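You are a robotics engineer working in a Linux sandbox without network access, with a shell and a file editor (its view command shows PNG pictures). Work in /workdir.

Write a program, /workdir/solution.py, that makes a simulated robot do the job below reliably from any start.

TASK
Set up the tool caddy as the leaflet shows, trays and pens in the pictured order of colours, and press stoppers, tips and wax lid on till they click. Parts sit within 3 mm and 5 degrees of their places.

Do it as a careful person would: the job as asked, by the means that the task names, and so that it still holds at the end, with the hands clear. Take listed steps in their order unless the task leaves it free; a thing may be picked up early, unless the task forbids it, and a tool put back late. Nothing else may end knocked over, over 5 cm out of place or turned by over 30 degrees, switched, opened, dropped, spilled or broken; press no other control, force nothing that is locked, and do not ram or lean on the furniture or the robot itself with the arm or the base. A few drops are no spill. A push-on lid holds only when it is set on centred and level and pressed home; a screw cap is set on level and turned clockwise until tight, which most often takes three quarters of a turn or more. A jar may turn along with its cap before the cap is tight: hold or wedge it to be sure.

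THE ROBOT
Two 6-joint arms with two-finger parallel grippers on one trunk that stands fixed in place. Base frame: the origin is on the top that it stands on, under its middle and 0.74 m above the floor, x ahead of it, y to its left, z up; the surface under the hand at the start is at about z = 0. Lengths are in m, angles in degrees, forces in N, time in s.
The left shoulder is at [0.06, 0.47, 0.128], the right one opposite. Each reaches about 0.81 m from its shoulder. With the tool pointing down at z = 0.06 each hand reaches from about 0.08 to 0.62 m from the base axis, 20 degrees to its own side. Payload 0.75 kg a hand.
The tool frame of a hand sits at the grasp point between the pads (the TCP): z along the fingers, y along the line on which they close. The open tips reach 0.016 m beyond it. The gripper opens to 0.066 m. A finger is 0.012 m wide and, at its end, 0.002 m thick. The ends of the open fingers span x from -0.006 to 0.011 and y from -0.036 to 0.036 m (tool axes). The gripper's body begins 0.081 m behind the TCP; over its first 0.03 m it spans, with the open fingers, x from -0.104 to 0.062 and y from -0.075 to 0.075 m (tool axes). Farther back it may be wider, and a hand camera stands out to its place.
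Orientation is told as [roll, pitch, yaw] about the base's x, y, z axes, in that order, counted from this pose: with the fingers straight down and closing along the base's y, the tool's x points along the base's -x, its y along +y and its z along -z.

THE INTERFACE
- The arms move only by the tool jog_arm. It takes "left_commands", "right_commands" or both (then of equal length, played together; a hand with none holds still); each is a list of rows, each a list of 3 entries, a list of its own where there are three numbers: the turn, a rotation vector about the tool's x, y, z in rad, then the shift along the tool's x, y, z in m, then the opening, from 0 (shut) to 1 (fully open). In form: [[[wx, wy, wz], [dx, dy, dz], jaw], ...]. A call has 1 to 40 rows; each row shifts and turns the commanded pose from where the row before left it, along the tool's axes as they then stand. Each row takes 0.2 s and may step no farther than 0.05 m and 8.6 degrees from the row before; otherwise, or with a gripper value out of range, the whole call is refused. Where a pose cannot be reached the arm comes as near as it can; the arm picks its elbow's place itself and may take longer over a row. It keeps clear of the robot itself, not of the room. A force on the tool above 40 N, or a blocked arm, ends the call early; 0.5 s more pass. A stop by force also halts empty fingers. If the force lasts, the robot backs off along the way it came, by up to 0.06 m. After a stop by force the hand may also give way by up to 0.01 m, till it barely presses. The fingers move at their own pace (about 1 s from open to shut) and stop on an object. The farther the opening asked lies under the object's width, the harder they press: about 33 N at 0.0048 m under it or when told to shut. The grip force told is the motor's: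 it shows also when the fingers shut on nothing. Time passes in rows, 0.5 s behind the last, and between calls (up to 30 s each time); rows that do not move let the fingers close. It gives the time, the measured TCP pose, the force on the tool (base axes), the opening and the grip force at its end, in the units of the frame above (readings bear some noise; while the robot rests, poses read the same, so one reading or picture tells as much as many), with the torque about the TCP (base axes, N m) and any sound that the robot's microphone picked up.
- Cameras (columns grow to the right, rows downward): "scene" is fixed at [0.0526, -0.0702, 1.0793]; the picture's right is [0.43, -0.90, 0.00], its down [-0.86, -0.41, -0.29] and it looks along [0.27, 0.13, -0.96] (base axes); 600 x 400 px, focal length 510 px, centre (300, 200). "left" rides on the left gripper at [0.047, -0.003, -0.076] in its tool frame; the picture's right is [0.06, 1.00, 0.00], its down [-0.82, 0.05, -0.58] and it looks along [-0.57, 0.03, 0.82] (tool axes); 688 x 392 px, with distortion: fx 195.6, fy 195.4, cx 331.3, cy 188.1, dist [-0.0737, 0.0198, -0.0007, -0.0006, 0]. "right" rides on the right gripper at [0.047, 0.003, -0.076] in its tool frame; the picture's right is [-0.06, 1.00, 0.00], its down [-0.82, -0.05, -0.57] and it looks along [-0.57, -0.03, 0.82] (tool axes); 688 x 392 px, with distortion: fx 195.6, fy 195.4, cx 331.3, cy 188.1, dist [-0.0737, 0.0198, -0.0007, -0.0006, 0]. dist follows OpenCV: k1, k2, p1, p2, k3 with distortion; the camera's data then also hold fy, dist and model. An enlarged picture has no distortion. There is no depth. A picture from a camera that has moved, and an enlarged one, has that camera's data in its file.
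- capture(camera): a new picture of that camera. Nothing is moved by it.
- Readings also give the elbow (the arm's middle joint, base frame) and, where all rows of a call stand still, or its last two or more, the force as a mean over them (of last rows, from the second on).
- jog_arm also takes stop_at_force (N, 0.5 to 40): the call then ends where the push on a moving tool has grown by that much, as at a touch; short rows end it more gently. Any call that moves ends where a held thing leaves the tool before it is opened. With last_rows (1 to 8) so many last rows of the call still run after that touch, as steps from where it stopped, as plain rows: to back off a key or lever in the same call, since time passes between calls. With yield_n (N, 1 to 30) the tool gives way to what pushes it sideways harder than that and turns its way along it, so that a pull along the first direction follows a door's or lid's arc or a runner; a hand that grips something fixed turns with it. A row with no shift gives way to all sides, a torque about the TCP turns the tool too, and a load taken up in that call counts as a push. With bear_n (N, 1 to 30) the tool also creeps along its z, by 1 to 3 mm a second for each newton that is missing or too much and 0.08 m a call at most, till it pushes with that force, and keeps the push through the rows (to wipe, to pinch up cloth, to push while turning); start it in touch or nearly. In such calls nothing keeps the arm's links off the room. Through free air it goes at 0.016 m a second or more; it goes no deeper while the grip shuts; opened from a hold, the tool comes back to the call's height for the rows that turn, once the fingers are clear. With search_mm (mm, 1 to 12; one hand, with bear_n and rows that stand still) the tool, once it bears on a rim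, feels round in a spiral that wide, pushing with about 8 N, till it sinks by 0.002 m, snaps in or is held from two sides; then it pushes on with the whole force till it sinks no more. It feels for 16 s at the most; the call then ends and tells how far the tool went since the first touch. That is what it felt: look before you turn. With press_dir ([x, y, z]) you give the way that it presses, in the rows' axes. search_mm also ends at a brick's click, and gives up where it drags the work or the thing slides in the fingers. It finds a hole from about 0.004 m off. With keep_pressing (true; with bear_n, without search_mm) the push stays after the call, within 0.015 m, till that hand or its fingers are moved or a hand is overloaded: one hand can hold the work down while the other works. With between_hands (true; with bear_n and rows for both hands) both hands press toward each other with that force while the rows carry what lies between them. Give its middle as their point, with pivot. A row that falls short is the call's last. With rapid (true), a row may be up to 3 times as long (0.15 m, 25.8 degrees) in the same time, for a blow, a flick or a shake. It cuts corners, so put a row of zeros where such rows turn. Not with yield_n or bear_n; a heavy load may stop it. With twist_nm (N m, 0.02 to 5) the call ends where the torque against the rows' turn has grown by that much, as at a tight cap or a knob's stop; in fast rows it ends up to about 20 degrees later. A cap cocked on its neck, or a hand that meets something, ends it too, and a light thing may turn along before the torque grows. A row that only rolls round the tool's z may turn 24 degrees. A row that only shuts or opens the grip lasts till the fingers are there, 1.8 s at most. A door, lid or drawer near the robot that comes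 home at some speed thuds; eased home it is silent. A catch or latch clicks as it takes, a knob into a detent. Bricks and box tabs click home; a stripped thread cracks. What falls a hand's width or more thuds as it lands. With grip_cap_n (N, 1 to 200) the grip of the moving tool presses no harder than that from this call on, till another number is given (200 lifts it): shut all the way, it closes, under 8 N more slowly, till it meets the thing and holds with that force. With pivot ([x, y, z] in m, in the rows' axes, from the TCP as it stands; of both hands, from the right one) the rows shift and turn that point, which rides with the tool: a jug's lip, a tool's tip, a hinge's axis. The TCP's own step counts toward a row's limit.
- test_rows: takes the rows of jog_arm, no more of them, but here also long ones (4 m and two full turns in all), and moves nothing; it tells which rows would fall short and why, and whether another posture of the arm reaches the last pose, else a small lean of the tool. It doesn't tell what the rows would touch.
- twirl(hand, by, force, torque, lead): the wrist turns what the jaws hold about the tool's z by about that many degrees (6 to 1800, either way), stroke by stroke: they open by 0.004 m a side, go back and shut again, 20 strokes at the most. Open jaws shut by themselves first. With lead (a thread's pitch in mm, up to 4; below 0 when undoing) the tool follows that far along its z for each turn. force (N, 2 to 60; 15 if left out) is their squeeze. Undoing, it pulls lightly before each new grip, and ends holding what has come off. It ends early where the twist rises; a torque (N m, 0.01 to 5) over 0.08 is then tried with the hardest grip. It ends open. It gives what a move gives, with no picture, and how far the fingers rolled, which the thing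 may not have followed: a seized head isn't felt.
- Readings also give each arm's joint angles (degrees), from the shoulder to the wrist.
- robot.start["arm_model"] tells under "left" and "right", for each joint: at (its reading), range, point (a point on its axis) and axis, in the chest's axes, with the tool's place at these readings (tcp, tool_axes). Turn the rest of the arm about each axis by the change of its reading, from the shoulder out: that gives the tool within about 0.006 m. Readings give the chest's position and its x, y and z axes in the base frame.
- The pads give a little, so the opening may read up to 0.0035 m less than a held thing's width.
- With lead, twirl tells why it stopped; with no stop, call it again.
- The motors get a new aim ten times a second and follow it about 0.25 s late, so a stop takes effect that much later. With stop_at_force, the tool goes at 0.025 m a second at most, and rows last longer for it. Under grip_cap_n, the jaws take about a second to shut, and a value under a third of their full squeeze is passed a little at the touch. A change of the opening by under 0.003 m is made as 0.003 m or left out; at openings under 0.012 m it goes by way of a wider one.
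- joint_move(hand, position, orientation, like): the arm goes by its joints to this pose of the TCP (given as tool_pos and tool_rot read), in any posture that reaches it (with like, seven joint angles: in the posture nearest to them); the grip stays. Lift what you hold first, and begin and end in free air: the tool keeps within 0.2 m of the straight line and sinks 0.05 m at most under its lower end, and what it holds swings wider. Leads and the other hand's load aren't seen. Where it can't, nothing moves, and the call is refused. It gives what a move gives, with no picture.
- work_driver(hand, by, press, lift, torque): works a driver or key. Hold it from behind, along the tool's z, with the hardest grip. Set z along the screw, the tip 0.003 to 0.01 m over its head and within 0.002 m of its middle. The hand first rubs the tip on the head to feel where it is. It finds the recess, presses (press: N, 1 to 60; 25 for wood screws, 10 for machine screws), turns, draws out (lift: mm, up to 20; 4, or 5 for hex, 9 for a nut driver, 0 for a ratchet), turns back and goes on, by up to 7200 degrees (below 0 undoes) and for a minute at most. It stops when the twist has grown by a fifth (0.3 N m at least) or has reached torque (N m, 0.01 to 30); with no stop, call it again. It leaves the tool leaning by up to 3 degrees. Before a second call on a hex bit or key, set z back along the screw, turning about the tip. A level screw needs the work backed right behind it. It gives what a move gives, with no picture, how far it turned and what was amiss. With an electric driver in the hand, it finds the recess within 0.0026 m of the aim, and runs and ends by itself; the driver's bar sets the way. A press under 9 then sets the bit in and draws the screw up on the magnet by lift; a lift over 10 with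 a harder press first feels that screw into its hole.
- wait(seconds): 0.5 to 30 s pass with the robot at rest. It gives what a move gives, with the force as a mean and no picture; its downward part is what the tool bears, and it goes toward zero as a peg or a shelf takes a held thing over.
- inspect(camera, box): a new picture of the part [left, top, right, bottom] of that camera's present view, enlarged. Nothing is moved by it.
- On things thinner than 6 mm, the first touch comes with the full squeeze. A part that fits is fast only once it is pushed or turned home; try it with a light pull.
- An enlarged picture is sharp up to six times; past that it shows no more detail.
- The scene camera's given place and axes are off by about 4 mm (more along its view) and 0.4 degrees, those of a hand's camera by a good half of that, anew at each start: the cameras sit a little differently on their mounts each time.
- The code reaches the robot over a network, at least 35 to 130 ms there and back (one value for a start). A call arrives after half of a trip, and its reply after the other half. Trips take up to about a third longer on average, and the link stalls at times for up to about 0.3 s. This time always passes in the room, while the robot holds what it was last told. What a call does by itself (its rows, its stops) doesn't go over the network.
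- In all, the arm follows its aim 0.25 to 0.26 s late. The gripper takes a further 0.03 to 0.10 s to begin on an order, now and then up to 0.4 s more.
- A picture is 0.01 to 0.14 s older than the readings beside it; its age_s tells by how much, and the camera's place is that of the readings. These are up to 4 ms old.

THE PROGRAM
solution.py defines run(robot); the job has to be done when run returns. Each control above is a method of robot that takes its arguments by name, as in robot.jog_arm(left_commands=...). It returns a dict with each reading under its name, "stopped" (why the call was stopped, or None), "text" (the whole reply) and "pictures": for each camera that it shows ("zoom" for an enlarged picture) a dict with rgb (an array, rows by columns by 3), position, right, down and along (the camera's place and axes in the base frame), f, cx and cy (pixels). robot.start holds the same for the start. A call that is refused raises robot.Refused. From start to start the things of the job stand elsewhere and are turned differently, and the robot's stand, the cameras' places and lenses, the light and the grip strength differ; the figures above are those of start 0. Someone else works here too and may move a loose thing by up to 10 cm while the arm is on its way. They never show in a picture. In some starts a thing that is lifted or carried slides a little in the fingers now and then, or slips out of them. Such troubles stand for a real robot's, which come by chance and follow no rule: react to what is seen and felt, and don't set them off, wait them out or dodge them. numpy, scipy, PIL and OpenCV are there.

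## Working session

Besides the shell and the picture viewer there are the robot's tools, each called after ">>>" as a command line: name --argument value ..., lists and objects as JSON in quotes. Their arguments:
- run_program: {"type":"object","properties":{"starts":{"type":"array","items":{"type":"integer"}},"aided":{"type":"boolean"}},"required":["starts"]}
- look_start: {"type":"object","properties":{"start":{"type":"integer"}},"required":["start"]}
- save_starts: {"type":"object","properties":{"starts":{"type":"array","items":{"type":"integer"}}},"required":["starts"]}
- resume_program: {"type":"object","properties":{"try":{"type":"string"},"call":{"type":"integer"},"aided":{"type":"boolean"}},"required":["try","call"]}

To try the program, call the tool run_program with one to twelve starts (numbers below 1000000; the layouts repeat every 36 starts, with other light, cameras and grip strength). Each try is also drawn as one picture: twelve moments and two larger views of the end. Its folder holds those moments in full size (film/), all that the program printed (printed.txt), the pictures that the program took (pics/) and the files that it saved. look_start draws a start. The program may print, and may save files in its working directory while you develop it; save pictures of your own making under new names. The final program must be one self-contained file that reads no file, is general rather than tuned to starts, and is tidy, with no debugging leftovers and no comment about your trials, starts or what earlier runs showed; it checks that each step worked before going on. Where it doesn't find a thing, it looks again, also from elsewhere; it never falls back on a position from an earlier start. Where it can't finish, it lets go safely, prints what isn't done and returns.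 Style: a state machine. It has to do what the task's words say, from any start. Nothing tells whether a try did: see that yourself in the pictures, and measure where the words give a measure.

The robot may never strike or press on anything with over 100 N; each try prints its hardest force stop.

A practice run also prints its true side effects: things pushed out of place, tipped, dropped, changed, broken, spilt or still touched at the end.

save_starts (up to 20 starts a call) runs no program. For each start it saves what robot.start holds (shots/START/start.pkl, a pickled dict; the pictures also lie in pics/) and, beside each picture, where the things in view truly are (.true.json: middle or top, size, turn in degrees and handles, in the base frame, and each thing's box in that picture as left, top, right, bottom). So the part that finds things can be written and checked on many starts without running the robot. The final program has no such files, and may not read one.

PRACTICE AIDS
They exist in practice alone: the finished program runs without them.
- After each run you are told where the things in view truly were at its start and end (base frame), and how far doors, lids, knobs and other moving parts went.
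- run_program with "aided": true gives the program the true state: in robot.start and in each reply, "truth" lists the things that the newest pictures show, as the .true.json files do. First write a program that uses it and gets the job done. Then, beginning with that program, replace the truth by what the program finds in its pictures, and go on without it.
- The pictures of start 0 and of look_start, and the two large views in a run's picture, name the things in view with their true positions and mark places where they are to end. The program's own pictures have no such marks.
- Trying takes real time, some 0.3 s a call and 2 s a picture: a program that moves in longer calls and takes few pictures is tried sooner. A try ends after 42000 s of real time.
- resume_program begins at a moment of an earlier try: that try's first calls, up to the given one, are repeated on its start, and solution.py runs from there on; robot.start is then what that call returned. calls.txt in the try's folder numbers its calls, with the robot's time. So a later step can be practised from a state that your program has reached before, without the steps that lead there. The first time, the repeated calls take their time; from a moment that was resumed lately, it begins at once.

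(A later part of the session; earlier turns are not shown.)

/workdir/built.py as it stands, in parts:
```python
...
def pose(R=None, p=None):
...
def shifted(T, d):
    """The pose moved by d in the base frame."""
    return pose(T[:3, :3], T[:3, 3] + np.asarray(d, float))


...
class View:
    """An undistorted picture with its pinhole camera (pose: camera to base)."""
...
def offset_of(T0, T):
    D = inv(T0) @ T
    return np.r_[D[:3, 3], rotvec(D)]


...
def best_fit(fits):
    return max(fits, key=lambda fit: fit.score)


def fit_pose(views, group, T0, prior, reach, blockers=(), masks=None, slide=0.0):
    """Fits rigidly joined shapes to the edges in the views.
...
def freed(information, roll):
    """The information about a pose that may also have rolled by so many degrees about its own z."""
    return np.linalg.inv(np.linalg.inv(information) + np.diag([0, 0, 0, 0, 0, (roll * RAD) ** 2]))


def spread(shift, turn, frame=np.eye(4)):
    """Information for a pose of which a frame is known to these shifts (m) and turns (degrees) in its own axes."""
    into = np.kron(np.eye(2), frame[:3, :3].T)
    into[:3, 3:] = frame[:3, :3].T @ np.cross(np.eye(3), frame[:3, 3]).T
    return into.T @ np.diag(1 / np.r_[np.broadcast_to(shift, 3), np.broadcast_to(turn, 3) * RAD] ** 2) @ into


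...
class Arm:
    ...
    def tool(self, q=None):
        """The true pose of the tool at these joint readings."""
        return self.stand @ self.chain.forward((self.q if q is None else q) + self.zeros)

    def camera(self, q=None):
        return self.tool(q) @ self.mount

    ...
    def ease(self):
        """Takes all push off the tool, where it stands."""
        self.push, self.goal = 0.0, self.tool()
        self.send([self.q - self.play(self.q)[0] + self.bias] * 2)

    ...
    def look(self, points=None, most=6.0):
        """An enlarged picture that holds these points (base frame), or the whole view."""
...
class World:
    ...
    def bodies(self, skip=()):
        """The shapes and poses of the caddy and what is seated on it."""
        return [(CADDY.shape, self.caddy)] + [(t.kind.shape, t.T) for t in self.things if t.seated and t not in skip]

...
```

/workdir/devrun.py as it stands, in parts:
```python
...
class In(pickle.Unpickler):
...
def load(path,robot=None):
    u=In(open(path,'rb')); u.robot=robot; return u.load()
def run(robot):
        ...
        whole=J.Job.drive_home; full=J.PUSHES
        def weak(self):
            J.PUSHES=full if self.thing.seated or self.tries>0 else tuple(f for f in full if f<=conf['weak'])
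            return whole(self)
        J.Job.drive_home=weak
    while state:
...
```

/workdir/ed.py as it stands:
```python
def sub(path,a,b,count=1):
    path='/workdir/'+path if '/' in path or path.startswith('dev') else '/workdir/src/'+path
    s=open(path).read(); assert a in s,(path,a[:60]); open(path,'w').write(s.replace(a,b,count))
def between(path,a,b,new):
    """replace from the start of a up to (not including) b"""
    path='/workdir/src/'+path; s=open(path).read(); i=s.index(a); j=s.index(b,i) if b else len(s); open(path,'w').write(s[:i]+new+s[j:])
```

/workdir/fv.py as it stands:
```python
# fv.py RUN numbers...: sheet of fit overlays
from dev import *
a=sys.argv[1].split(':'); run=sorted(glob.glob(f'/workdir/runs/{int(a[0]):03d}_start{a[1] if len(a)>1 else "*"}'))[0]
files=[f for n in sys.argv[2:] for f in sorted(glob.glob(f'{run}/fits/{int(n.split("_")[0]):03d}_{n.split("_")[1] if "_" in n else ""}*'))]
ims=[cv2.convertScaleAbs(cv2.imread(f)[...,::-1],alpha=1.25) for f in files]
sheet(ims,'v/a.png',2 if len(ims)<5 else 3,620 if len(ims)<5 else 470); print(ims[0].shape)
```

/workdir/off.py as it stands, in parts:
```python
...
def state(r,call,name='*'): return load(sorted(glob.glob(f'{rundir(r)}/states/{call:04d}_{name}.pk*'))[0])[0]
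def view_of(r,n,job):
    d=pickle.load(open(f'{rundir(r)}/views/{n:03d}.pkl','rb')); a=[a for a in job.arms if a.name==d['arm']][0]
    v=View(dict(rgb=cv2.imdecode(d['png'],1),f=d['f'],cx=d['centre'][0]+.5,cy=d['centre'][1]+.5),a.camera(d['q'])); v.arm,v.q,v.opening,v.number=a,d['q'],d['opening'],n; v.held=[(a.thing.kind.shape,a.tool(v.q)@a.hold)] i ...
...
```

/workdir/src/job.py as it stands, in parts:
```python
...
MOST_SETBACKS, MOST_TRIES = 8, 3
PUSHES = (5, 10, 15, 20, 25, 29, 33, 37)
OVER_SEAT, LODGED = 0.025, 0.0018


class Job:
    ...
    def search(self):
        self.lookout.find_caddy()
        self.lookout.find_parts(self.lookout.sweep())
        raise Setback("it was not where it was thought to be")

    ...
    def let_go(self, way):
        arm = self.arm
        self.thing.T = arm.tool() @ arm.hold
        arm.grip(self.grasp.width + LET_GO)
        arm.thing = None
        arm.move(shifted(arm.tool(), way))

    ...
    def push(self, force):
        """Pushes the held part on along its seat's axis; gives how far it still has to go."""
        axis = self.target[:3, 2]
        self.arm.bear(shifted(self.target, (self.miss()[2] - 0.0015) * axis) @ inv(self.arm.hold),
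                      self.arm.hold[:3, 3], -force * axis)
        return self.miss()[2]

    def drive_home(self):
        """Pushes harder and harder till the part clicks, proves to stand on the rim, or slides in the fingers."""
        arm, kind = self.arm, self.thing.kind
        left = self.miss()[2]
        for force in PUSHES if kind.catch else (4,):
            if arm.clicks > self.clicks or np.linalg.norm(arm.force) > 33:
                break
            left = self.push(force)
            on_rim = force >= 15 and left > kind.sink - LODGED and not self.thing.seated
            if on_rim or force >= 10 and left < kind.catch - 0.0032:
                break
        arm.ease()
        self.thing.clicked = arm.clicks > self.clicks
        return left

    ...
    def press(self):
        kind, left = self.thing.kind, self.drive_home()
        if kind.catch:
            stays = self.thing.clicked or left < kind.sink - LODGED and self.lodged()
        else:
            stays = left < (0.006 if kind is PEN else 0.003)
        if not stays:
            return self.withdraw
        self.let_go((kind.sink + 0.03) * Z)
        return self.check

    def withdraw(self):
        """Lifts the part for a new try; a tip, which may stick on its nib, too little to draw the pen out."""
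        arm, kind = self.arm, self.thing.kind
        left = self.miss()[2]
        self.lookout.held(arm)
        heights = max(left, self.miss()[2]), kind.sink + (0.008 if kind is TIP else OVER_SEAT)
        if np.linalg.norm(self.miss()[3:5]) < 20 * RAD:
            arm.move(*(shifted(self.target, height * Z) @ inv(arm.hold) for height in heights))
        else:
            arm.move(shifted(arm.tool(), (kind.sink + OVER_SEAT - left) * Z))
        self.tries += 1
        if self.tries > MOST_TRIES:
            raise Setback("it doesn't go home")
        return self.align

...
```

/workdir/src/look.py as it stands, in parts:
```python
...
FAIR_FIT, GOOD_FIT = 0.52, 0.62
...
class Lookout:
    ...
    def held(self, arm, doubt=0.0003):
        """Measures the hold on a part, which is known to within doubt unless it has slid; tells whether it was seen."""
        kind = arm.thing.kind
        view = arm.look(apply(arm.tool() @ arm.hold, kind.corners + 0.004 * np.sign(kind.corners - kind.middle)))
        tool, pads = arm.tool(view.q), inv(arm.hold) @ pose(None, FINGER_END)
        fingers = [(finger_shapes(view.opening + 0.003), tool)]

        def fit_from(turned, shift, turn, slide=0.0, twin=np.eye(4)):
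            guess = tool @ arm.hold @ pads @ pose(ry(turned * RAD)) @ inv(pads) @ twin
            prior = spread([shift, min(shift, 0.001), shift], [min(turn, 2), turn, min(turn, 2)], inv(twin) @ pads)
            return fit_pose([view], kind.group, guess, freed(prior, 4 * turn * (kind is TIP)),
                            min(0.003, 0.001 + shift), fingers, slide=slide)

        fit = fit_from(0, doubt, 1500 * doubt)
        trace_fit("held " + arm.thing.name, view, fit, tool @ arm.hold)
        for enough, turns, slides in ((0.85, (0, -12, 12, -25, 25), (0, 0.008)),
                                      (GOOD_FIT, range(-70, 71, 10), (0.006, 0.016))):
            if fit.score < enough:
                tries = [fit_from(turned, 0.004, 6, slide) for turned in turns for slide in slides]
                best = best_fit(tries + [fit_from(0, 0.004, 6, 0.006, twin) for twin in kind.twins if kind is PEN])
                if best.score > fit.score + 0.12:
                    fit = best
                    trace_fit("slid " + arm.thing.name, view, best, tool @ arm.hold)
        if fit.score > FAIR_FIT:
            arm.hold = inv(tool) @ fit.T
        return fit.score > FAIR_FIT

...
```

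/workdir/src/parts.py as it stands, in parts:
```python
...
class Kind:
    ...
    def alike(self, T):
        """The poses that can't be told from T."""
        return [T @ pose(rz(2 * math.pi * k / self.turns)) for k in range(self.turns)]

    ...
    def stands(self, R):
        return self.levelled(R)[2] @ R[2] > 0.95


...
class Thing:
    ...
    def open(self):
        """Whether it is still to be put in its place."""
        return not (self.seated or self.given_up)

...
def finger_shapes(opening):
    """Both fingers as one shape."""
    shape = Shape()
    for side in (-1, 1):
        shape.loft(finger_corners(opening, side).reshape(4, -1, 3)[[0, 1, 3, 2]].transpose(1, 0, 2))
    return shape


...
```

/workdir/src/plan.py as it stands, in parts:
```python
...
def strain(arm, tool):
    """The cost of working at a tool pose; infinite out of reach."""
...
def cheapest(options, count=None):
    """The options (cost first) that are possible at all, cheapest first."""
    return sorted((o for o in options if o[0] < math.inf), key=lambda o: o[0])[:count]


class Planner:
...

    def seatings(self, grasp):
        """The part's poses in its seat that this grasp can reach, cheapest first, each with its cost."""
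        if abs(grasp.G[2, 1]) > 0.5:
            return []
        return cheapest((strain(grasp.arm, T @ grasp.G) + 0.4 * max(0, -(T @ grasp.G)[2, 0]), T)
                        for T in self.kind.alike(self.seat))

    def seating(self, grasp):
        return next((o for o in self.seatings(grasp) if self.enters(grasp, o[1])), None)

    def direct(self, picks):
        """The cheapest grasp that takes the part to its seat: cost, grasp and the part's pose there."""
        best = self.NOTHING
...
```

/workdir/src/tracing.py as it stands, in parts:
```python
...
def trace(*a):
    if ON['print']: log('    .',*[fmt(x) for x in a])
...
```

```bash
cd /workdir && cat > t53.py <<'EOF'
import glob,re,collections,numpy as np
rows=[]
for run in sorted(glob.glob('runs/0[3-5]*_start*')):
    if run[5:8] in('055','054','056'): continue
    try: L=open(run+'/trace.txt').read().splitlines()
    except: continue
    who=None;cur=None
    for l in L:
        if l.startswith('['):
            p=l.split()
            if cur is not None: rows.append(cur); cur=None
            if p[3]=='insert': who=p[4]
            if p[3]=='press' and who=='tip': cur=dict(run=run[5:],call=p[0][1:],z=[],f=[],snap=False); last=None
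        elif cur is not None:
            m=re.search(r'miss \[\s*(\S+)\s+(\S+)\s+(\S+?)\s*\].*force \[\s*(\S+)\s+(\S+)\s+(\S+?)\s*\]',l)
            if m and l!=last:
                last=l
                if not cur['snap']: cur['z'].append(float(m[3])); cur['f'].append(float(m[6]))
                else: cur['end']=float(m[3])
            if 'snap' in l or 'click' in l: cur['snap']=True
ok=[r for r in rows if r['snap']]
for k in range(7):
    v=np.array([r['z'][k] for r in ok if len(r['z'])>k]); 
    d=np.array([r['z'][1]-r['z'][k] for r in ok if len(r['z'])>max(k,1)])
    print(k,len(v),np.percentile(v,[0,2,10,50,90,98,100]).round(1),'sunk since 5N',np.percentile(d,[0,2,10,50,90,100]).round(1))
print('end',np.percentile([r['end'] for r in ok if 'end' in r],[0,2,10,50,90,98,100]))
for r in rows:
    if not r['snap'] or len(r['z'])>3 and r['z'][3]>6.0: print(r)
EOF
python t53.py
```

```text
0 193 [ 3.6  4.   4.7  6.2  7.2  7.6 19. ] sunk since 5N [-7.8 -1.9 -1.5 -0.7 -0.1  0.2]
1 193 [ 1.9  3.5  4.   5.4  6.5  7.2 11.2] sunk since 5N [0. 0. 0. 0. 0. 0.]
2 188 [ 0.2  1.8  3.   4.5  5.9  6.8 10. ] sunk since 5N [-0.2 -0.1  0.1  0.8  1.7  4. ]
3 145 [1.3 1.4 2.1 3.7 5.2 5.9 8.3] sunk since 5N [0.  0.7 0.9 1.7 2.4 4.1]
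4 70 [-1.6 -0.2  1.6  3.4  4.5  4.8  6.3] sunk since 5N [1.2 1.2 1.5 2.2 3.6 6.3]
5 15 [1.4 1.5 1.8 2.9 3.7 5.5 6.1] sunk since 5N [1.9 2.  2.1 2.9 4.4 5.1]
6 2 [2.  2.1 2.3 3.6 4.8 5.  5.1] sunk since 5N [2.5 2.6 2.9 4.3 5.7 6.1]
end [-4.5   -3.832 -2.5   -0.6    0.5    1.2    1.9  ]
{'run': '031_start15', 'call': '538', 'z': [4.1, 3.8, 3.8, 0.7, -1.8, -4.1, -4.0, -4.2, -4.3], 'f': [11.5, 12.7, 15.6, 17.0, 18.4, 20.1, 22.5, 23.7, 24.4], 'snap': False}
{'run': '031_start8', 'call': '571', 'z': [8.9, 9.0, 8.6], 'f': [13.9, 2.1, 10.4], 'snap': False}
{'run': '032_start24', 'call': '538', 'z': [9.1, 8.6, 8.7, 8.8], 'f': [6.4, 0.1, 11.3, -0.5], 'snap': False}
{'run': '033_start0', 'call': '526', 'z': [7.9, 7.4, 6.9, 6.4, 3.9], 'f': [6.0, 3.9, 10.7, 16.0, 19.0], 'snap': True, 'end': 1.1}
{'run': '037_start122', 'call': '669', 'z': [8.6, 8.2, 7.3, 7.4], 'f': [8.5, 6.3, 11.8, 0.2], 'snap': False}
{'run': '052_start2472', 'call': '591', 'z': [7.1, 7.2, 7.2, 6.7, -2.1, -39.0], 'f': [6.1, 5.4, 10.2, 16.8, 14.3, 6.6], 'snap': False}
{'run': '052_start2546', 'call': '611', 'z': [6.2, 6.4, 6.1, 5.2, 5.0, 4.2, -2.7], 'f': [14.3, 3.0, 8.6, 13.1, 13.5, 22.5, 24.2], 'snap': False}
{'run': '052_start2546', 'call': '641', 'z': [19.0, 11.2, 10.0, 8.3, 6.3, 6.1, 5.1], 'f': [19.7, -1.9, 10.1, 11.6, 22.0, 18.5, 19.4], 'snap': True, 'end': -2.8}
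{'run': '052_start2546', 'call': '759', 'z': [7.2, 7.0, 6.2, 6.1, 4.6], 'f': [5.2, 0.4, 10.8, 6.7, 13.5], 'snap': True, 'end': -0.3}
{'run': '052_start2731', 'call': '575', 'z': [7.6, 7.7, 7.8, 7.7, 7.8], 'f': [7.1, -0.1, 12.8, 16.3, 18.4], 'snap': False}
```

```bash
cd /workdir && cat vw.py src/tracing.py; sed -n '/^def fit_pose/,/^def [a-z]/p' src/fit.py; sed -n '/^def spread/,/^def [a-z]/p;/^def freed/,/^def [a-z]/p;/^def finger_mask/,/^def [a-z]/p' src/*.py; sed -i "s/who=='tip'/who==__import__('sys').argv[1]/" t53.py; python t53.py lid | cut -c1-200; python t53.py stopper 2>&1 | cut -c1-200
```

```text
# vw.py RUN[:start] n...: raw views
import sys
from off import *
ims=[]
for n in sys.argv[2:]:
    d=pickle.load(open(f'{rundir(sys.argv[1])}/views/{int(n):03d}.pkl','rb')); im=cv2.convertScaleAbs(cv2.imdecode(d['png'],1),alpha=1.4)
    cv2.putText(im,n,(4,16),0,0.55,(255,255,0),1); ims.append(im)
sheet(ims,'v/a.png',2 if len(ims)<5 else 3,620 if len(ims)<5 else 470)
"""dev only: lines that start with 'trace' are removed by the build"""
import numpy as np, cv2, os, pickle
ON={'print':False,'views':[], 'n':0}
def fmt(a):
    if isinstance(a,np.ndarray): return '['+' '.join(f'{x:.1f}' for x in a.ravel())+']'
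    if isinstance(a,(float,np.floating)): return f'{a:.2f}'
    return str(a)
def trace(*a):
    if ON['print']: log('    .',*[fmt(x) for x in a])
def log(*a):
    with open('trace.txt','a') as f: print(*a,file=f)
def trace_sound(r):
    for l in r['text'].split('\n'):
        if not l.startswith(('t:','left_','right_','chest','left joints','right joints','stops so far')): trace('>>',l[:200])
def trace_view(v):
    ON['n']+=1; v.number=ON['n']
    if ON['print']:
        os.makedirs('views',exist_ok=True)
        pickle.dump(dict(png=cv2.imencode('.png',v.rgb)[1],f=v.f,centre=v.centre,q=v.q,opening=v.opening,arm=v.arm.name),open(f'views/{v.number:03d}.pkl','wb'))
def trace_fit(tag,view,fit,T0=None):
    if not ON['print']: return
    im=view.rgb.copy()
    for t in fit.traces:
        if t.view is view:
            uv,_=t.lines(fit.T); w=t.match(fit.T,1.0)[1]/t.weight
            for p,x in zip(uv,w): cv2.circle(im,(int(p[0]*4),int(p[1]*4)),4,(0,255,0) if x>0.4 else (255,0,255),-1,cv2.LINE_AA,2)
    os.makedirs('fits',exist_ok=True); name=f"{view.number:03d}_{tag.replace(' ','-')}"
    cv2.putText(im,f'{name} {fit.score:.2f}',(4,16),0,0.55,(255,255,0),1); cv2.imwrite(f'fits/{name}.jpg',im[...,::-1])
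    d=''
    if T0 is not None:
        d=fmt((fit.T[:3,3]-T0[:3,3])*1000)+fmt(np.degrees(cv2.Rodrigues(fit.T[:3,:3]@T0[:3,:3].T)[0]))
    trace('fit',name,fit.score,d)

def trace_move(arm,start,goal,free):
    if ON['print']:
        with open('moves.pkl','ab') as f: pickle.dump((arm.name,start,goal,arm.q,arm.aim,arm.bias.copy(),arm.play(arm.q),free),f)

def trace_call(*a): pass
def fit_pose(views, group, T0, prior, reach, blockers=(), masks=None, slide=0.0):
    """Fits rigidly joined shapes to the edges in the views.

    prior is the 6 x 6 information about the pose (shift, then turn, in its own axes),
    reach how far (m) an edge may lie from its guess, slide how far the whole may.
    """
    masks = masks or [None] * len(views)
    T = T0

    def visible():
        found = [Trace(v, T, group, blockers, m) for v, m in zip(views, masks)]
        return [t for t in found if len(t) >= 12]

    traces = visible()
    if traces and slide:
        first = traces[0]
        shift = first.best_shift(T, max(4.0, slide * first.scale))
        uv, normal = first.lines(T)
        first.search(T, 2)
        J = first.match(T, 1.0)[2]
        H = J.T @ J / len(J) * 4 + prior + np.diag([0, 0, 0, 1e5, 1e5, 1e5])
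        T = nudged(T, np.linalg.solve(H, J.T @ (normal @ shift) / len(J) * 4))
        traces = visible()
    H = np.zeros((6, 6))
    for stage, share in enumerate((1.0, 0.45, 0.0)):
        if stage == 2:
            traces = visible()
        if not traces:
            return Fit(T0)
        radii = [float(np.clip(reach * share * t.scale, 3.0, 40.0)) for t in traces]
        for t, radius in zip(traces, radii):
            t.search(T, radius)
        for narrowing in (0.55, 0.55, 0.45, 0.45, 0.35, 0.3, 0.25, 0.25):
            H, g = np.zeros((6, 6)), np.zeros(6)
            for t, radius in zip(traces, radii):
                sigma = max(0.8, radius * narrowing)
                miss, weight, J = t.match(T, sigma)
                weight = weight * min(1.0, 40 / len(t)) / (0.5 * sigma) ** 2
                H += (J.T * weight) @ J
                g += J.T @ (weight * miss)
            T = nudged(T, np.linalg.solve(H + prior, g - prior @ offset_of(T0, T)))
    weights = [t.match(T, 1.0)[1].sum() * 1.3 / t.weight.sum() for t in traces]
    return Fit(T, float(np.average(weights, weights=[len(t) for t in traces])), H, traces)


def freed(information, roll):
def freed(information, roll):
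    """The information about a pose that may also have rolled by so many degrees about its own z."""
    return np.linalg.inv(np.linalg.inv(information) + np.diag([0, 0, 0, 0, 0, (roll * RAD) ** 2]))


def spread(shift, turn, frame=np.eye(4)):
def spread(shift, turn, frame=np.eye(4)):
    """Information for a pose of which a frame is known to these shifts (m) and turns (degrees) in its own axes."""
    into = np.kron(np.eye(2), frame[:3, :3].T)
    into[:3, 3:] = frame[:3, :3].T @ np.cross(np.eye(3), frame[:3, 3]).T
    return into.T @ np.diag(1 / np.r_[np.broadcast_to(shift, 3), np.broadcast_to(turn, 3) * RAD] ** 2) @ into
import contextlib
import itertools
import math

import cv2
import numpy as np
from tracing import *

# ---------------------------------------------------------------- geometry

RAD = math.pi / 180
X, Y, Z = np.eye(3)
TOOL_DOWN = np.diag([-1.0, 1.0, -1.0])


def unit(v):
def finger_mask(view):
    """The pixels that the hand's own fingers cover."""
    if "fingers" not in view.cache:
        tool = view.pose @ inv(view.arm.mount)
        heights = np.r_[FINGER[:-1, 0], -0.06, -0.08]
        view.cache["fingers"] = cover(view, [apply(tool, finger_corners(view.opening, side, heights[k:k + 2]))
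                                             for side in (-1, 1) for k in range(4)], 6)
    return view.cache["fingers"]


def flatten(views, plane, shape, cell, masks=None):
0 68 [1.4 1.6 2.  2.6 3.6 5.4 5.9] sunk since 5N [-2.7 -2.5 -1.6 -0.3  0.   0.3]
1 67 [1.2 1.3 1.6 2.1 2.7 3.2 4.1] sunk since 5N [0. 0. 0. 0. 0. 0.]
2 55 [1.  1.2 1.5 1.9 2.5 2.8 4.1] sunk since 5N [-0.1 -0.1  0.   0.2  0.5  1.2]
3 27 [1.1 1.1 1.2 1.7 2.2 2.5 2.8] sunk since 5N [0.  0.1 0.2 0.4 0.8 1.1]
4 8 [0.9 0.9 1.  1.6 2.1 2.3 2.3] sunk since 5N [0.3 0.3 0.3 0.4 0.8 0.9]
5 4 [0.5 0.5 0.6 0.8 1.4 1.6 1.6] sunk since 5N [0.5 0.5 0.6 1.3 1.9 1.9]
0 279 [ 0.7  1.1  1.5  2.9  4.2 11.9 12.6] sunk since 5N [-9.7 -4.4 -3.  -1.8 -0.4  0. ]
1 276 [0.3 0.4 0.7 1.1 1.7 3.9 8.9] sunk since 5N [0. 0. 0. 0. 0. 0.]
2 242 [0.  0.2 0.4 0.8 1.4 2.  5.1] sunk since 5N [-0.2  0.   0.1  0.3  0.5  6.9]
3 126 [-0.1  0.   0.2  0.7  1.2  2.   4.6] sunk since 5N [0.1 0.1 0.2 0.4 0.7 7.1]
4 46 [-0.1 -0.1  0.   0.6  1.1  1.8  2.2] sunk since 5N [0.1 0.2 0.3 0.5 0.8 8.7]
5 4 [0.1 0.1 0.2 0.4 0.8 1.  1. ] sunk since 5N [0.7 0.7 0.7 0.8 0.9 0.9]
Traceback (most recent call last):
  File "/workdir/t53.py", line 25, in <module>
    print(k,len(v),np.percentile(v,[0,2,10,50,90,98,100]).round(1),'sunk since 5N',np.percentile(d,[0,2,10,50,90,100]).round(1))
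                   ~~~~~~~~~~~~~^^^^^^^^^^^^^^^^^^^^^^^^^
IndexError: index -1 is out of bounds for axis 0 with size 0Traceback (most recent call last):
  File "/workdir/t53.py", line 25, in <module>
    print(k,len(v),np.percentile(v,[0,2,10,50,90,98,100]).round(1),'sunk since 5N',np.percentile(d,[0,2,10,50,90,100]).round(1))
                   ~~~~~~~~~~~~~^^^^^^^^^^^^^^^^^^^^^^^^^
    return _quantile_unchecked(
        a, q, axis, out, overwrite_input, method, keepdims, weights)
    return _ureduce(a,
                    func=_quantile_ureduce_func,
    ...<5 lines>...
                    overwrite_input=overwrite_input,
                    method=method)
    r = func(a, **kwargs)
    result = _quantile(arr,
                       quantiles=q,
    ...<2 lines>...
                       out=out,
                       weights=wgt)
    slices_having_nans = np.isnan(arr[-1, ...])
                                  ~~~^^^^^^^^^
IndexError: index -1 is out of bounds for axis 0 with size 0
```

```bash
cd /workdir && cat off.py; cat > t54.py <<'EOF'
from off import *
import re
def test(run,state,n,srun=None):
    job,*_=load(state); d=pickle.load(open(f'{run}/views/{n:03d}.pkl','rb')); arm=job.arm
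    view=getview(run,n,job); kind=job.thing.kind
    fingers=[(finger_shapes(view.opening+0.003),arm.tool(view.q))]
    T=shifted(job.target,kind.catch*Z*1.3)
    prior=freed(spread(0.002,2),5*(kind is TIP))
    fs=[fit_pose([view],kind.group,T,prior,0.003,fingers+job.world.bodies([job.thing]),slide=s) for s in (0,0.004)]
    print(run[5:],n,kind.name,*['%.2f %s'%(f.score,(offset_of(job.target,f.T)*np.r_[[1000]*3,[1/RAD]*3]).round(1)) for f in fs],[len(t) for t in fs[0].traces])
def getview(run,n,job):
    d=pickle.load(open(f'{run}/views/{n:03d}.pkl','rb')); arm=[a for a in job.arms if a.name==d['arm']][0]
    v=View(dict(rgb=cv2.imdecode(d['png'],1),f=d['f'],cx=0,cy=0),arm.camera(d['q'])); v.centre=d['centre']; v.arm,v.q,v.opening=arm,d['q'],d['opening']; v.held=[]; return v
test('runs/054_start2546','runs/052_start2546/states/0618_withdraw.pkl',176)
test('runs/052_start2546','runs/052_start2546/states/0618_withdraw.pkl',176)
test('runs/056_start2472','runs/052_start2472/states/0591_press.pkl',174)
test('runs/052_start2472','runs/052_start2472/states/0591_press.pkl',174)
for run in sorted(glob.glob('runs/055*')):
    st=None
    for l in open(run+'/trace.txt'):
        if l.startswith('['): st=l.split()
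        m=re.search(r'fit (\d+)_held',l)
        if m and st[3]=='press': test(run,f'{run}/states/{int(st[0][1:]):04d}_press.pkl',int(m[1]))
EOF
python t54.py
```

```text
"""offline replay helpers"""
from devrun import *
from dev import sheet
def rundir(r):
    a=str(r).split(':'); return sorted(glob.glob(f'/workdir/runs/{int(a[0]):03d}_start{a[1] if len(a)>1 else "*"}'))[0]
def state(r,call,name='*'): return load(sorted(glob.glob(f'{rundir(r)}/states/{call:04d}_{name}.pk*'))[0])[0]
def view_of(r,n,job):
    d=pickle.load(open(f'{rundir(r)}/views/{n:03d}.pkl','rb')); a=[a for a in job.arms if a.name==d['arm']][0]
    v=View(dict(rgb=cv2.imdecode(d['png'],1),f=d['f'],cx=d['centre'][0]+.5,cy=d['centre'][1]+.5),a.camera(d['q'])); v.arm,v.q,v.opening,v.number=a,d['q'],d['opening'],n; v.held=[(a.thing.kind.shape,a.tool(v.q)@a.hold)] if a.thing else []; return v
def scratch():
    import shutil; shutil.rmtree('/workdir/runs/000_start0',ignore_errors=True); os.makedirs('/workdir/runs/000_start0'); os.chdir('/workdir/runs/000_start0'); tracing.ON['print']=True; tracing.log=print
def pic_view(d,n,job,armname,opening=0.02):
    j=json.load(open(f'/workdir/runs/{d}/pics/{n:03d}_zoom.json')); j['rgb']=cv2.imread(f'/workdir/runs/{d}/pics/{n:03d}_zoom.png')[...,::-1]
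    a=[a for a in job.arms if a.name==armname][0]; q=a.chain.solve(camera_of(j)@inv(a.drawn_mount))
    v=View(j,a.camera(q)); v.arm,v.q,v.opening,v.number,v.held=a,q,opening,n,[]; return v
054_start2546 176 tip 0.45 [-2.3 -0.1  4.7  1.8  2.1  3.6] 0.59 [-2.8 -0.7  3.   0.8  0.1 -1.3] [377]
052_start2546 176 tip 0.46 [-2.5 -0.1  5.1  1.1  2.   0.1] 0.65 [-3.1 -0.8  2.8  0.6  0.3  0.7] [377]
056_start2472 174 tip 0.32 [0.9 1.2 3.6 1.8 0.9 6.7] 0.53 [  1.2  -1.2   0.9  -0.1  -3.3 -12.1] [286]
052_start2472 174 tip 0.00 [0.1 0.  4.5 0.  0.  0. ] 0.00 [0.1 0.  4.5 0.  0.  0. ] []
055_start3024 81 stopper 0.90 [ 1.2  0.9  0.7  0.1 -0.3 -0.2] 0.90 [ 1.4  0.9  0.7  0.1 -0.6 -0.1] [392]
055_start3024 95 stopper 0.93 [ 1.1  0.6  1.  -0.1 -0.4  0.2] 0.93 [ 1.1  0.6  1.  -0.1 -0.5  0.2] [397]
055_start3024 109 stopper 0.90 [ 0.  -0.5  1.  -0.1  0.1 -0. ] 0.90 [ 0.1 -0.5  1.  -0.1  0.1 -0. ] [382]
055_start3024 119 stopper 0.91 [ 0.1  0.2  0.9  0.  -0.3 -0.2] 0.91 [ 0.1  0.2  0.9  0.  -0.3 -0.2] [405]
055_start3024 136 lid 0.92 [ 0.4  0.7  2.1  0.6  0.1 -0.2] 0.92 [ 0.4  0.7  2.   0.6  0.1 -0.2] [515]
055_start3024 167 tip 0.83 [-0.4 -0.8  4.   0.  -0.3 -0.1] 0.82 [-0.4 -0.8  4.   0.  -0.3  0. ] [411]
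055_start3024 181 tip 0.82 [ 0.6  0.5  6.5 -0.2  0.4 -0.2] 0.81 [ 0.6  0.5  6.6 -0.2  0.3 -0.2] [401]
055_start3024 194 tip 0.78 [ 0.2  0.5  5.7  0.3 -0.   0.1] 0.78 [0.2 0.5 5.7 0.4 0.  0.1] [408]
055_start3061 76 stopper 0.92 [-0.4 -0.6  1.1 -0.1 -0.5 -0.6] 0.92 [-0.4 -0.6  1.1 -0.1 -0.5 -0.6] [390]
055_start3061 86 stopper 0.88 [-0.1  0.8  1.2 -0.2 -0.3 -0.1] 0.88 [-0.   0.8  1.2 -0.2 -0.4 -0.1] [402]
055_start3061 96 stopper 0.92 [ 0.2  1.   0.   0.  -0.7 -0.2] 0.92 [ 0.2  1.   0.   0.  -0.8 -0.1] [392]
055_start3061 110 stopper 0.89 [-0.4 -0.4  1.4 -0.2  0.3 -0.1] 0.89 [-0.5 -0.4  1.4 -0.2  0.4 -0.2] [384]
055_start3061 127 lid 0.92 [-0.6  0.6  2.1 -0.   0.3 -0. ] 0.92 [-0.6  0.6  2.1  0.   0.3 -0.1] [529]
055_start3061 167 tip 0.84 [ 1.  -0.6  5.6 -0.4 -0.2 -0. ] 0.85 [ 1.  -0.6  5.6 -0.4 -0.2  0.2] [377]
055_start3061 179 tip 0.82 [ 0.1  0.2  5.9  0.4 -0.3 -1.3] 0.82 [ 0.1  0.3  5.9  0.5 -0.3 -1.4] [364]
055_start3061 190 tip 0.82 [ 0.   1.1  4.4  0.6 -0.1  0.2] 0.77 [ 0.   1.2  4.4  1.1 -0.1 -2. ] [410]
055_start3098 81 stopper 0.93 [-0.  -0.7  0.8 -0.7 -0.5 -0.3] 0.93 [ 0.  -0.7  0.8 -0.7 -0.6 -0.2] [379]
055_start3098 91 stopper 0.93 [-0.6 -0.1  1.6 -0.2 -0.1  0.2] 0.92 [-0.6 -0.1  1.6 -0.2 -0.1  0.2] [332]
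055_start3098 101 stopper 0.96 [-0.6 -0.4  1.2 -0.1 -0.4 -0.8] 0.96 [-0.6 -0.4  1.2 -0.1 -0.4 -0.7] [316]
055_start3098 115 stopper 0.90 [ 0.4 -0.2  1.7 -0.1 -0.1  0.1] 0.90 [ 0.5 -0.2  1.7 -0.1 -0.3  0.1] [374]
055_start3098 132 lid 0.90 [-1.   0.2  2.6  1.5  0.6 -0.1] 0.91 [-1.   0.2  2.6  1.5  0.6 -0.3] [523]
055_start3098 176 tip 0.77 [ 0.3  0.1  5.3 -0.1 -0.1 -2.4] 0.76 [ 0.3  0.1  5.5 -0.  -0.2 -3.1] [322]
055_start3098 201 tip 0.64 [-2.6  2.8  1.4  1.1  1.9 -0.7] 0.83 [-0.   1.7  6.3 -0.  -0.6  0.8] [304]
055_start3098 214 tip 0.84 [ 0.6 -0.5  5.8  0.3  0.  -0.3] 0.84 [ 0.5 -0.5  5.9  0.3  0.1 -0.3] [372]
055_start3135 81 stopper 0.91 [-0.4  1.9  7.5  2.  -0.1 -0.6] 0.92 [-0.4  1.9  7.5  2.  -0.1 -0.6] [416]
055_start3135 91 stopper 0.94 [0.5 0.2 1.3 0.  0.4 0.2] 0.94 [0.5 0.2 1.3 0.1 0.4 0.2] [319]
055_start3135 105 stopper 0.61 [-0.7 -1.3  4.6 -4.4  2.8  0.3] 0.61 [-0.4 -0.5  7.1 -1.9  2.  -0.1] [378]
055_start3135 119 stopper 0.62 [-1.  -0.6  4.3 -3.1  1.1 -0.3] 0.93 [-1.   1.1 10.   2.7  1.1 -0. ] [383]
055_start3135 138 lid 0.94 [ 0.3 -0.4  2.2 -0.3 -0.2 -0.3] 0.94 [ 0.3 -0.4  2.2 -0.3 -0.2 -0.3] [459]
055_start3135 173 tip 0.86 [ 1.1  0.4  5.3  0.1 -0.1 -0. ] 0.87 [ 1.1  0.4  5.2  0.1 -0.   0. ] [416]
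055_start3135 192 tip 0.83 [-0.2  1.5  5.1  0.2  0.1  0.4] 0.82 [-0.2  1.5  5.1  0.2  0.2  0.5] [294]
055_start3135 211 tip 0.81 [-0.5 -1.2  4.  -0.4  0.4  0.1] 0.80 [-0.5 -1.2  4.  -0.4  0.4 -0. ] [297]
```

```bash
cd /workdir && python fv.py 52:2546 173 176_slid 177_slid 181_host
```

```text
(389, 688, 3)
```

View /workdir/v/a.png

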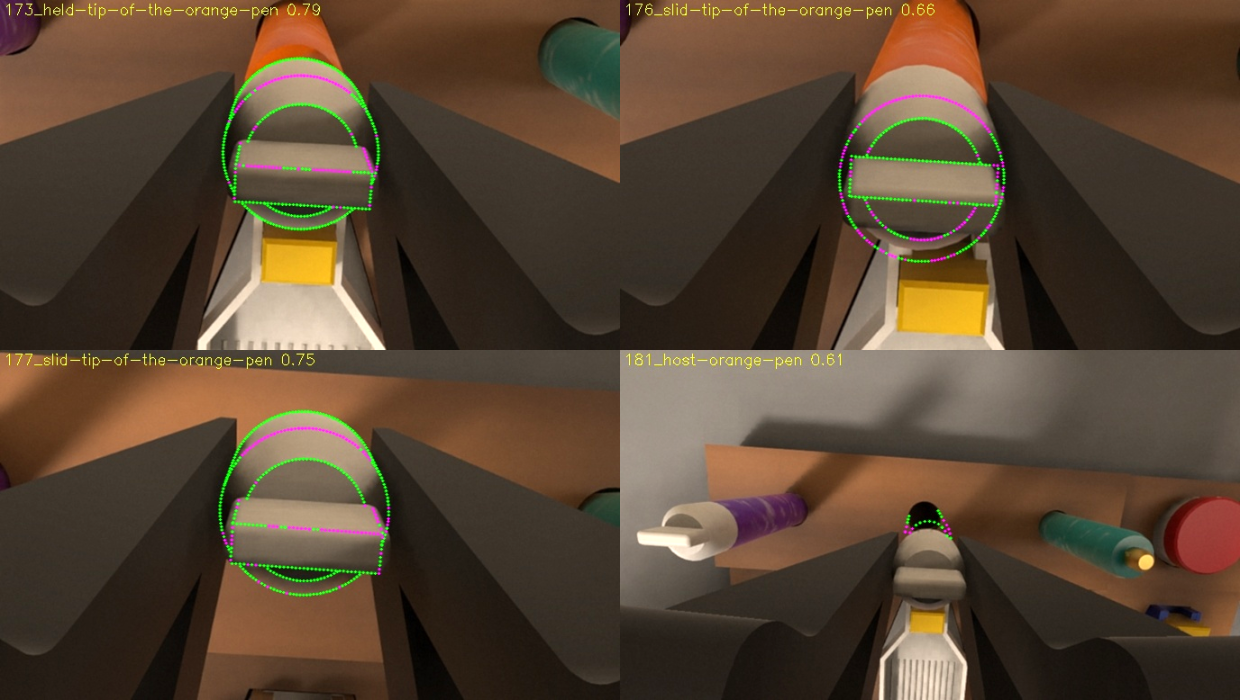

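```bash
cd /workdir && cat > t55.py <<'EOF'
from off import *
def test(r,st,n):
    job=state(*st); arm=job.arm; view=view_of(r,n,job); kind=job.thing.kind
    tool, pads = arm.tool(view.q), inv(arm.hold) @ pose(None, FINGER_END)
    fingers = [(finger_shapes(view.opening + 0.003), tool)]
    def fit_from(turned, shift, turn, slide=0.0, up=0):
        guess = tool @ arm.hold @ pads @ pose(ry(turned * RAD)) @ inv(pads) @ pose(None,up*Z)
        prior = spread([shift, min(shift, 0.001), shift], [min(turn, 2), turn, min(turn, 2)], pads)
        return fit_pose([view], kind.group, guess, freed(prior, 4 * turn * (kind is TIP)), min(0.003, 0.001 + shift), fingers, slide=slide)
    show=lambda f:'%.2f %s'%(f.score,(offset_of(job.target,f.T)*np.r_[[1000]*3,[1/RAD]*3]).round(1))
    print(r,n)
    print('  wide',show(best_fit([fit_from(t,0.004,6,s) for t in range(-70,71,10) for s in (0.006,0.016)])))
    print('  along',*[show(fit_from(0,0.002,2,0,u))+'\n' for u in (0.002,0.004,0.006,0.008,0.01)])
test(54,('52:2546',618),176); test('52:2546',('52:2546',618),176); test(56,('52:2472',591,'press'),174); test('52:2472',('52:2472',591,'press'),174)
EOF
python t55.py
```

```text
54 176
  wide 0.66 [ -2.9  -4.9   1.9 -12.9   0.7  -0. ]
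  along 0.75 [-3.  -1.   2.4  0.5  0.9 -0.3]
 0.75 [-3.  -1.   2.5  0.5  0.8 -0.1]
 0.73 [-3.  -0.9  2.5  0.6  0.8  0.8]
 0.72 [-3.  -1.   2.5  0.5  0.8 -0.4]
 0.64 [-2.9 -0.9  2.7  0.6  0.6 -1.1]

52:2546 176
  wide 0.66 [ -2.9  -4.7   2.3 -13.    0.1   0.1]
  along 0.77 [-3.2 -0.9  2.6  0.5  0.9  0.1]
 0.76 [-3.2 -0.9  2.6  0.5  0.9  0.7]
 0.76 [-3.2 -0.9  2.6  0.5  0.8  0.7]
 0.74 [-3.2 -0.8  2.6  0.5  0.7  0.8]
 0.68 [-3.2 -0.8  2.6  0.5  0.7 -0. ]

56 174
  wide 0.85 [  5.3  -1.2   4.9  -6.7 -53.2  14.9]
  along 0.50 [ 1.3 -1.4  0.6 -1.8 -0.9 -2.4]
 0.51 [ 0.9 -1.4  0.8 -1.3 -2.7 -1.4]
 0.42 [ 1.7 -1.3  3.6 -2.  -0.5  2.9]
 0.42 [ 0.2 -1.4  8.  -4.6  1.1  3.3]
 0.40 [-1.3 -1.4  9.2 -4.2  0.4  3.7]

52:2472 174
  wide 0.58 [ -7.8   4.1 -28.    1.  -10.3  -5.5]
  along 0.48 [ -6.8   5.  -37.4   2.4   3.2  -2. ]
 0.47 [-11.7   4.9 -34.    1.2   3.7  -0.9]
 0.51 [ -9.1   3.6 -31.9  -2.5   2.8   1.4]
 0.56 [-11.1   3.9 -30.4  -0.5   2.   -3.7]
 0.60 [-10.9   4.1 -28.7   0.4   3.1  -5.3]
```

```bash
cd /workdir && cat > e1.py <<'EOF'
from ed import *
sub('src/look.py','''                                      (GOOD_FIT, range(-70, 71, 10), (0.006, 0.016))):
            if fit.score < enough:
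                tries = [fit_from(turned, 0.004, 6, slide) for turned in turns for slide in slides]
''','''                                      (0.72, range(-70, 71, 10), (0.006, 0.016))):
            if fit.score < enough:
                tries = [fit_from(turned, 0.004, 6, slide) for turned in turns for slide in slides]
                tries.append(fit_from(0, 0.002, 2, 0.0, pose(None, 0.005 * Z)))
''')
sub('src/look.py','''        def fit_from(turned, shift, turn, slide=0.0, twin=np.eye(4)):
            guess = tool @ arm.hold @ pads @ pose(ry(turned * RAD)) @ inv(pads) @ twin
            prior = spread([shift, min(shift, 0.001), shift], [min(turn, 2), turn, min(turn, 2)], inv(twin) @ pads)
''','''        def fit_from(turned, shift, turn, slide=0.0, change=np.eye(4)):
            guess = tool @ arm.hold @ pads @ pose(ry(turned * RAD)) @ inv(pads) @ change
            prior = spread([shift, min(shift, 0.001), shift], [min(turn, 2), turn, min(turn, 2)], inv(change) @ pads)
''')
sub('src/job.py','''PUSHES = (5, 10, 15, 20, 25, 29, 33, 37)
OVER_SEAT, LODGED = 0.025, 0.0018
''','''PUSHES = (5, 10, 15, 20, 25)
HARD_PUSHES = PUSHES + (29, 33, 37)
OVER_SEAT = 0.025
''')
between('job.py','    def drive_home(self):','    def withdraw(self):','''    def drive_home(self, forces):
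        """Pushes harder and harder till the part clicks or the fingers slide; false if it stands on the seat's rim."""
        arm, thing, kind = self.arm, self.thing, self.thing.kind
        entered = True
        for force in forces:
            if arm.clicks > self.clicks or np.linalg.norm(arm.force) > 33:
                break
            left = self.push(force)
            entered = thing.seated or left < kind.sink - min(force, 15) * 0.0001
            if force >= 10 and (not entered or left < kind.catch - 0.0032):
                break
        arm.ease()
        thing.clicked = arm.clicks > self.clicks
        return entered

    def lodged(self):
        """Whether a part that hasn't clicked is seen so far in its seat that it stays there by itself."""
        seen, miss = self.lookout.held(self.arm), self.miss()
        return (seen and -0.004 < miss[2] < self.thing.kind.sink - 0.0005
                and np.linalg.norm(miss[:2]) < 0.007 and np.linalg.norm(miss[3:5]) < 20 * RAD)

    def press(self):
        kind = self.thing.kind
        if kind.catch:
            entered = self.drive_home(PUSHES)
            stays = self.thing.clicked or entered and self.lodged()
        else:
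            stays = self.push(4) < (0.006 if kind is PEN else 0.003)
            self.arm.ease()
        if not stays:
            return self.withdraw
        self.let_go((kind.sink + 0.03) * Z)
        return self.check

''')
sub('src/job.py','        self.drive_home()\n','        self.drive_home(HARD_PUSHES)\n')
between('plan.py','    def seatings(self, grasp):','    def seating(self, grasp):','''    def seatings(self, grasp):
        """The part's poses in its seat that this grasp can reach, cheapest first, each with its cost.

        A camera that hangs below the fingers can hardly tell how far off a nib stands.
        """
        if abs(grasp.G[2, 1]) > 0.5:
            return []
        low = max(0, -grasp.G[2, 0])
        poor_view = 0.4 * low + 7 * max(0, low - 0.5) * (self.kind is TIP)
        return cheapest((strain(grasp.arm, T @ grasp.G) + poor_view, T) for T in self.kind.alike(self.seat))

''')
sub('devrun.py','''        def weak(self):
            J.PUSHES=full if self.thing.seated or self.tries>0 else tuple(f for f in full if f<=conf['weak'])
            return whole(self)
''','''        def weak(self,forces):
            return whole(self,forces if self.thing.seated or self.tries>0 else tuple(f for f in full if f<=conf['weak']))
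''')
EOF
python e1.py; grep -n "clicked" src/*.py; git -C /workdir status 2>/dev/null | head -2; sed -n '/    def press/,/    def withdraw/p' src_bak2/job.py
```

```text
src/job.py:233:        thing.clicked = arm.clicks > self.clicks
src/job.py:237:        """Whether a part that hasn't clicked is seen so far in its seat that it stays there by itself."""
src/job.py:246:            stays = self.thing.clicked or entered and self.lodged()
src/job.py:300:            thing.clicked = False
src/job.py:334:                thing.seated = thing.clicked = False
src/job.py:379:        self.thing.clicked |= arm.clicks > self.clicks
src/parts.py:163:        self.seated = self.clicked = self.given_up = False
src/parts.py:175:        return self.kind.catch > 0 and not self.clicked
    def press(self):
        """Pushes harder and harder till the part clicks, proves to stand on the rim, or slides in the fingers."""
        arm, thing, kind = self.arm, self.thing, self.thing.kind
        left = self.miss()[2]
        for force in PUSHES if kind.clicks else (4,):
            if arm.clicks > self.clicks or np.linalg.norm(arm.force) > 33:
                break
            left = self.push(force)
            on_rim = left > kind.sink - 0.001 and force >= (20 if kind is TIP else 10)
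            if on_rim or left < -0.0025 and force >= 10:
                break
        arm.ease()
        thing.clicked = arm.clicks > self.clicks
        if thing.clicked if kind.clicks else left < (0.006 if kind is PEN else 0.003):
            self.let_go((kind.sink + 0.03) * Z)
            return self.check
        self.tries += 2 if left < kind.sink / 3 else 1
        return self.withdraw

    def withdraw(self):
```

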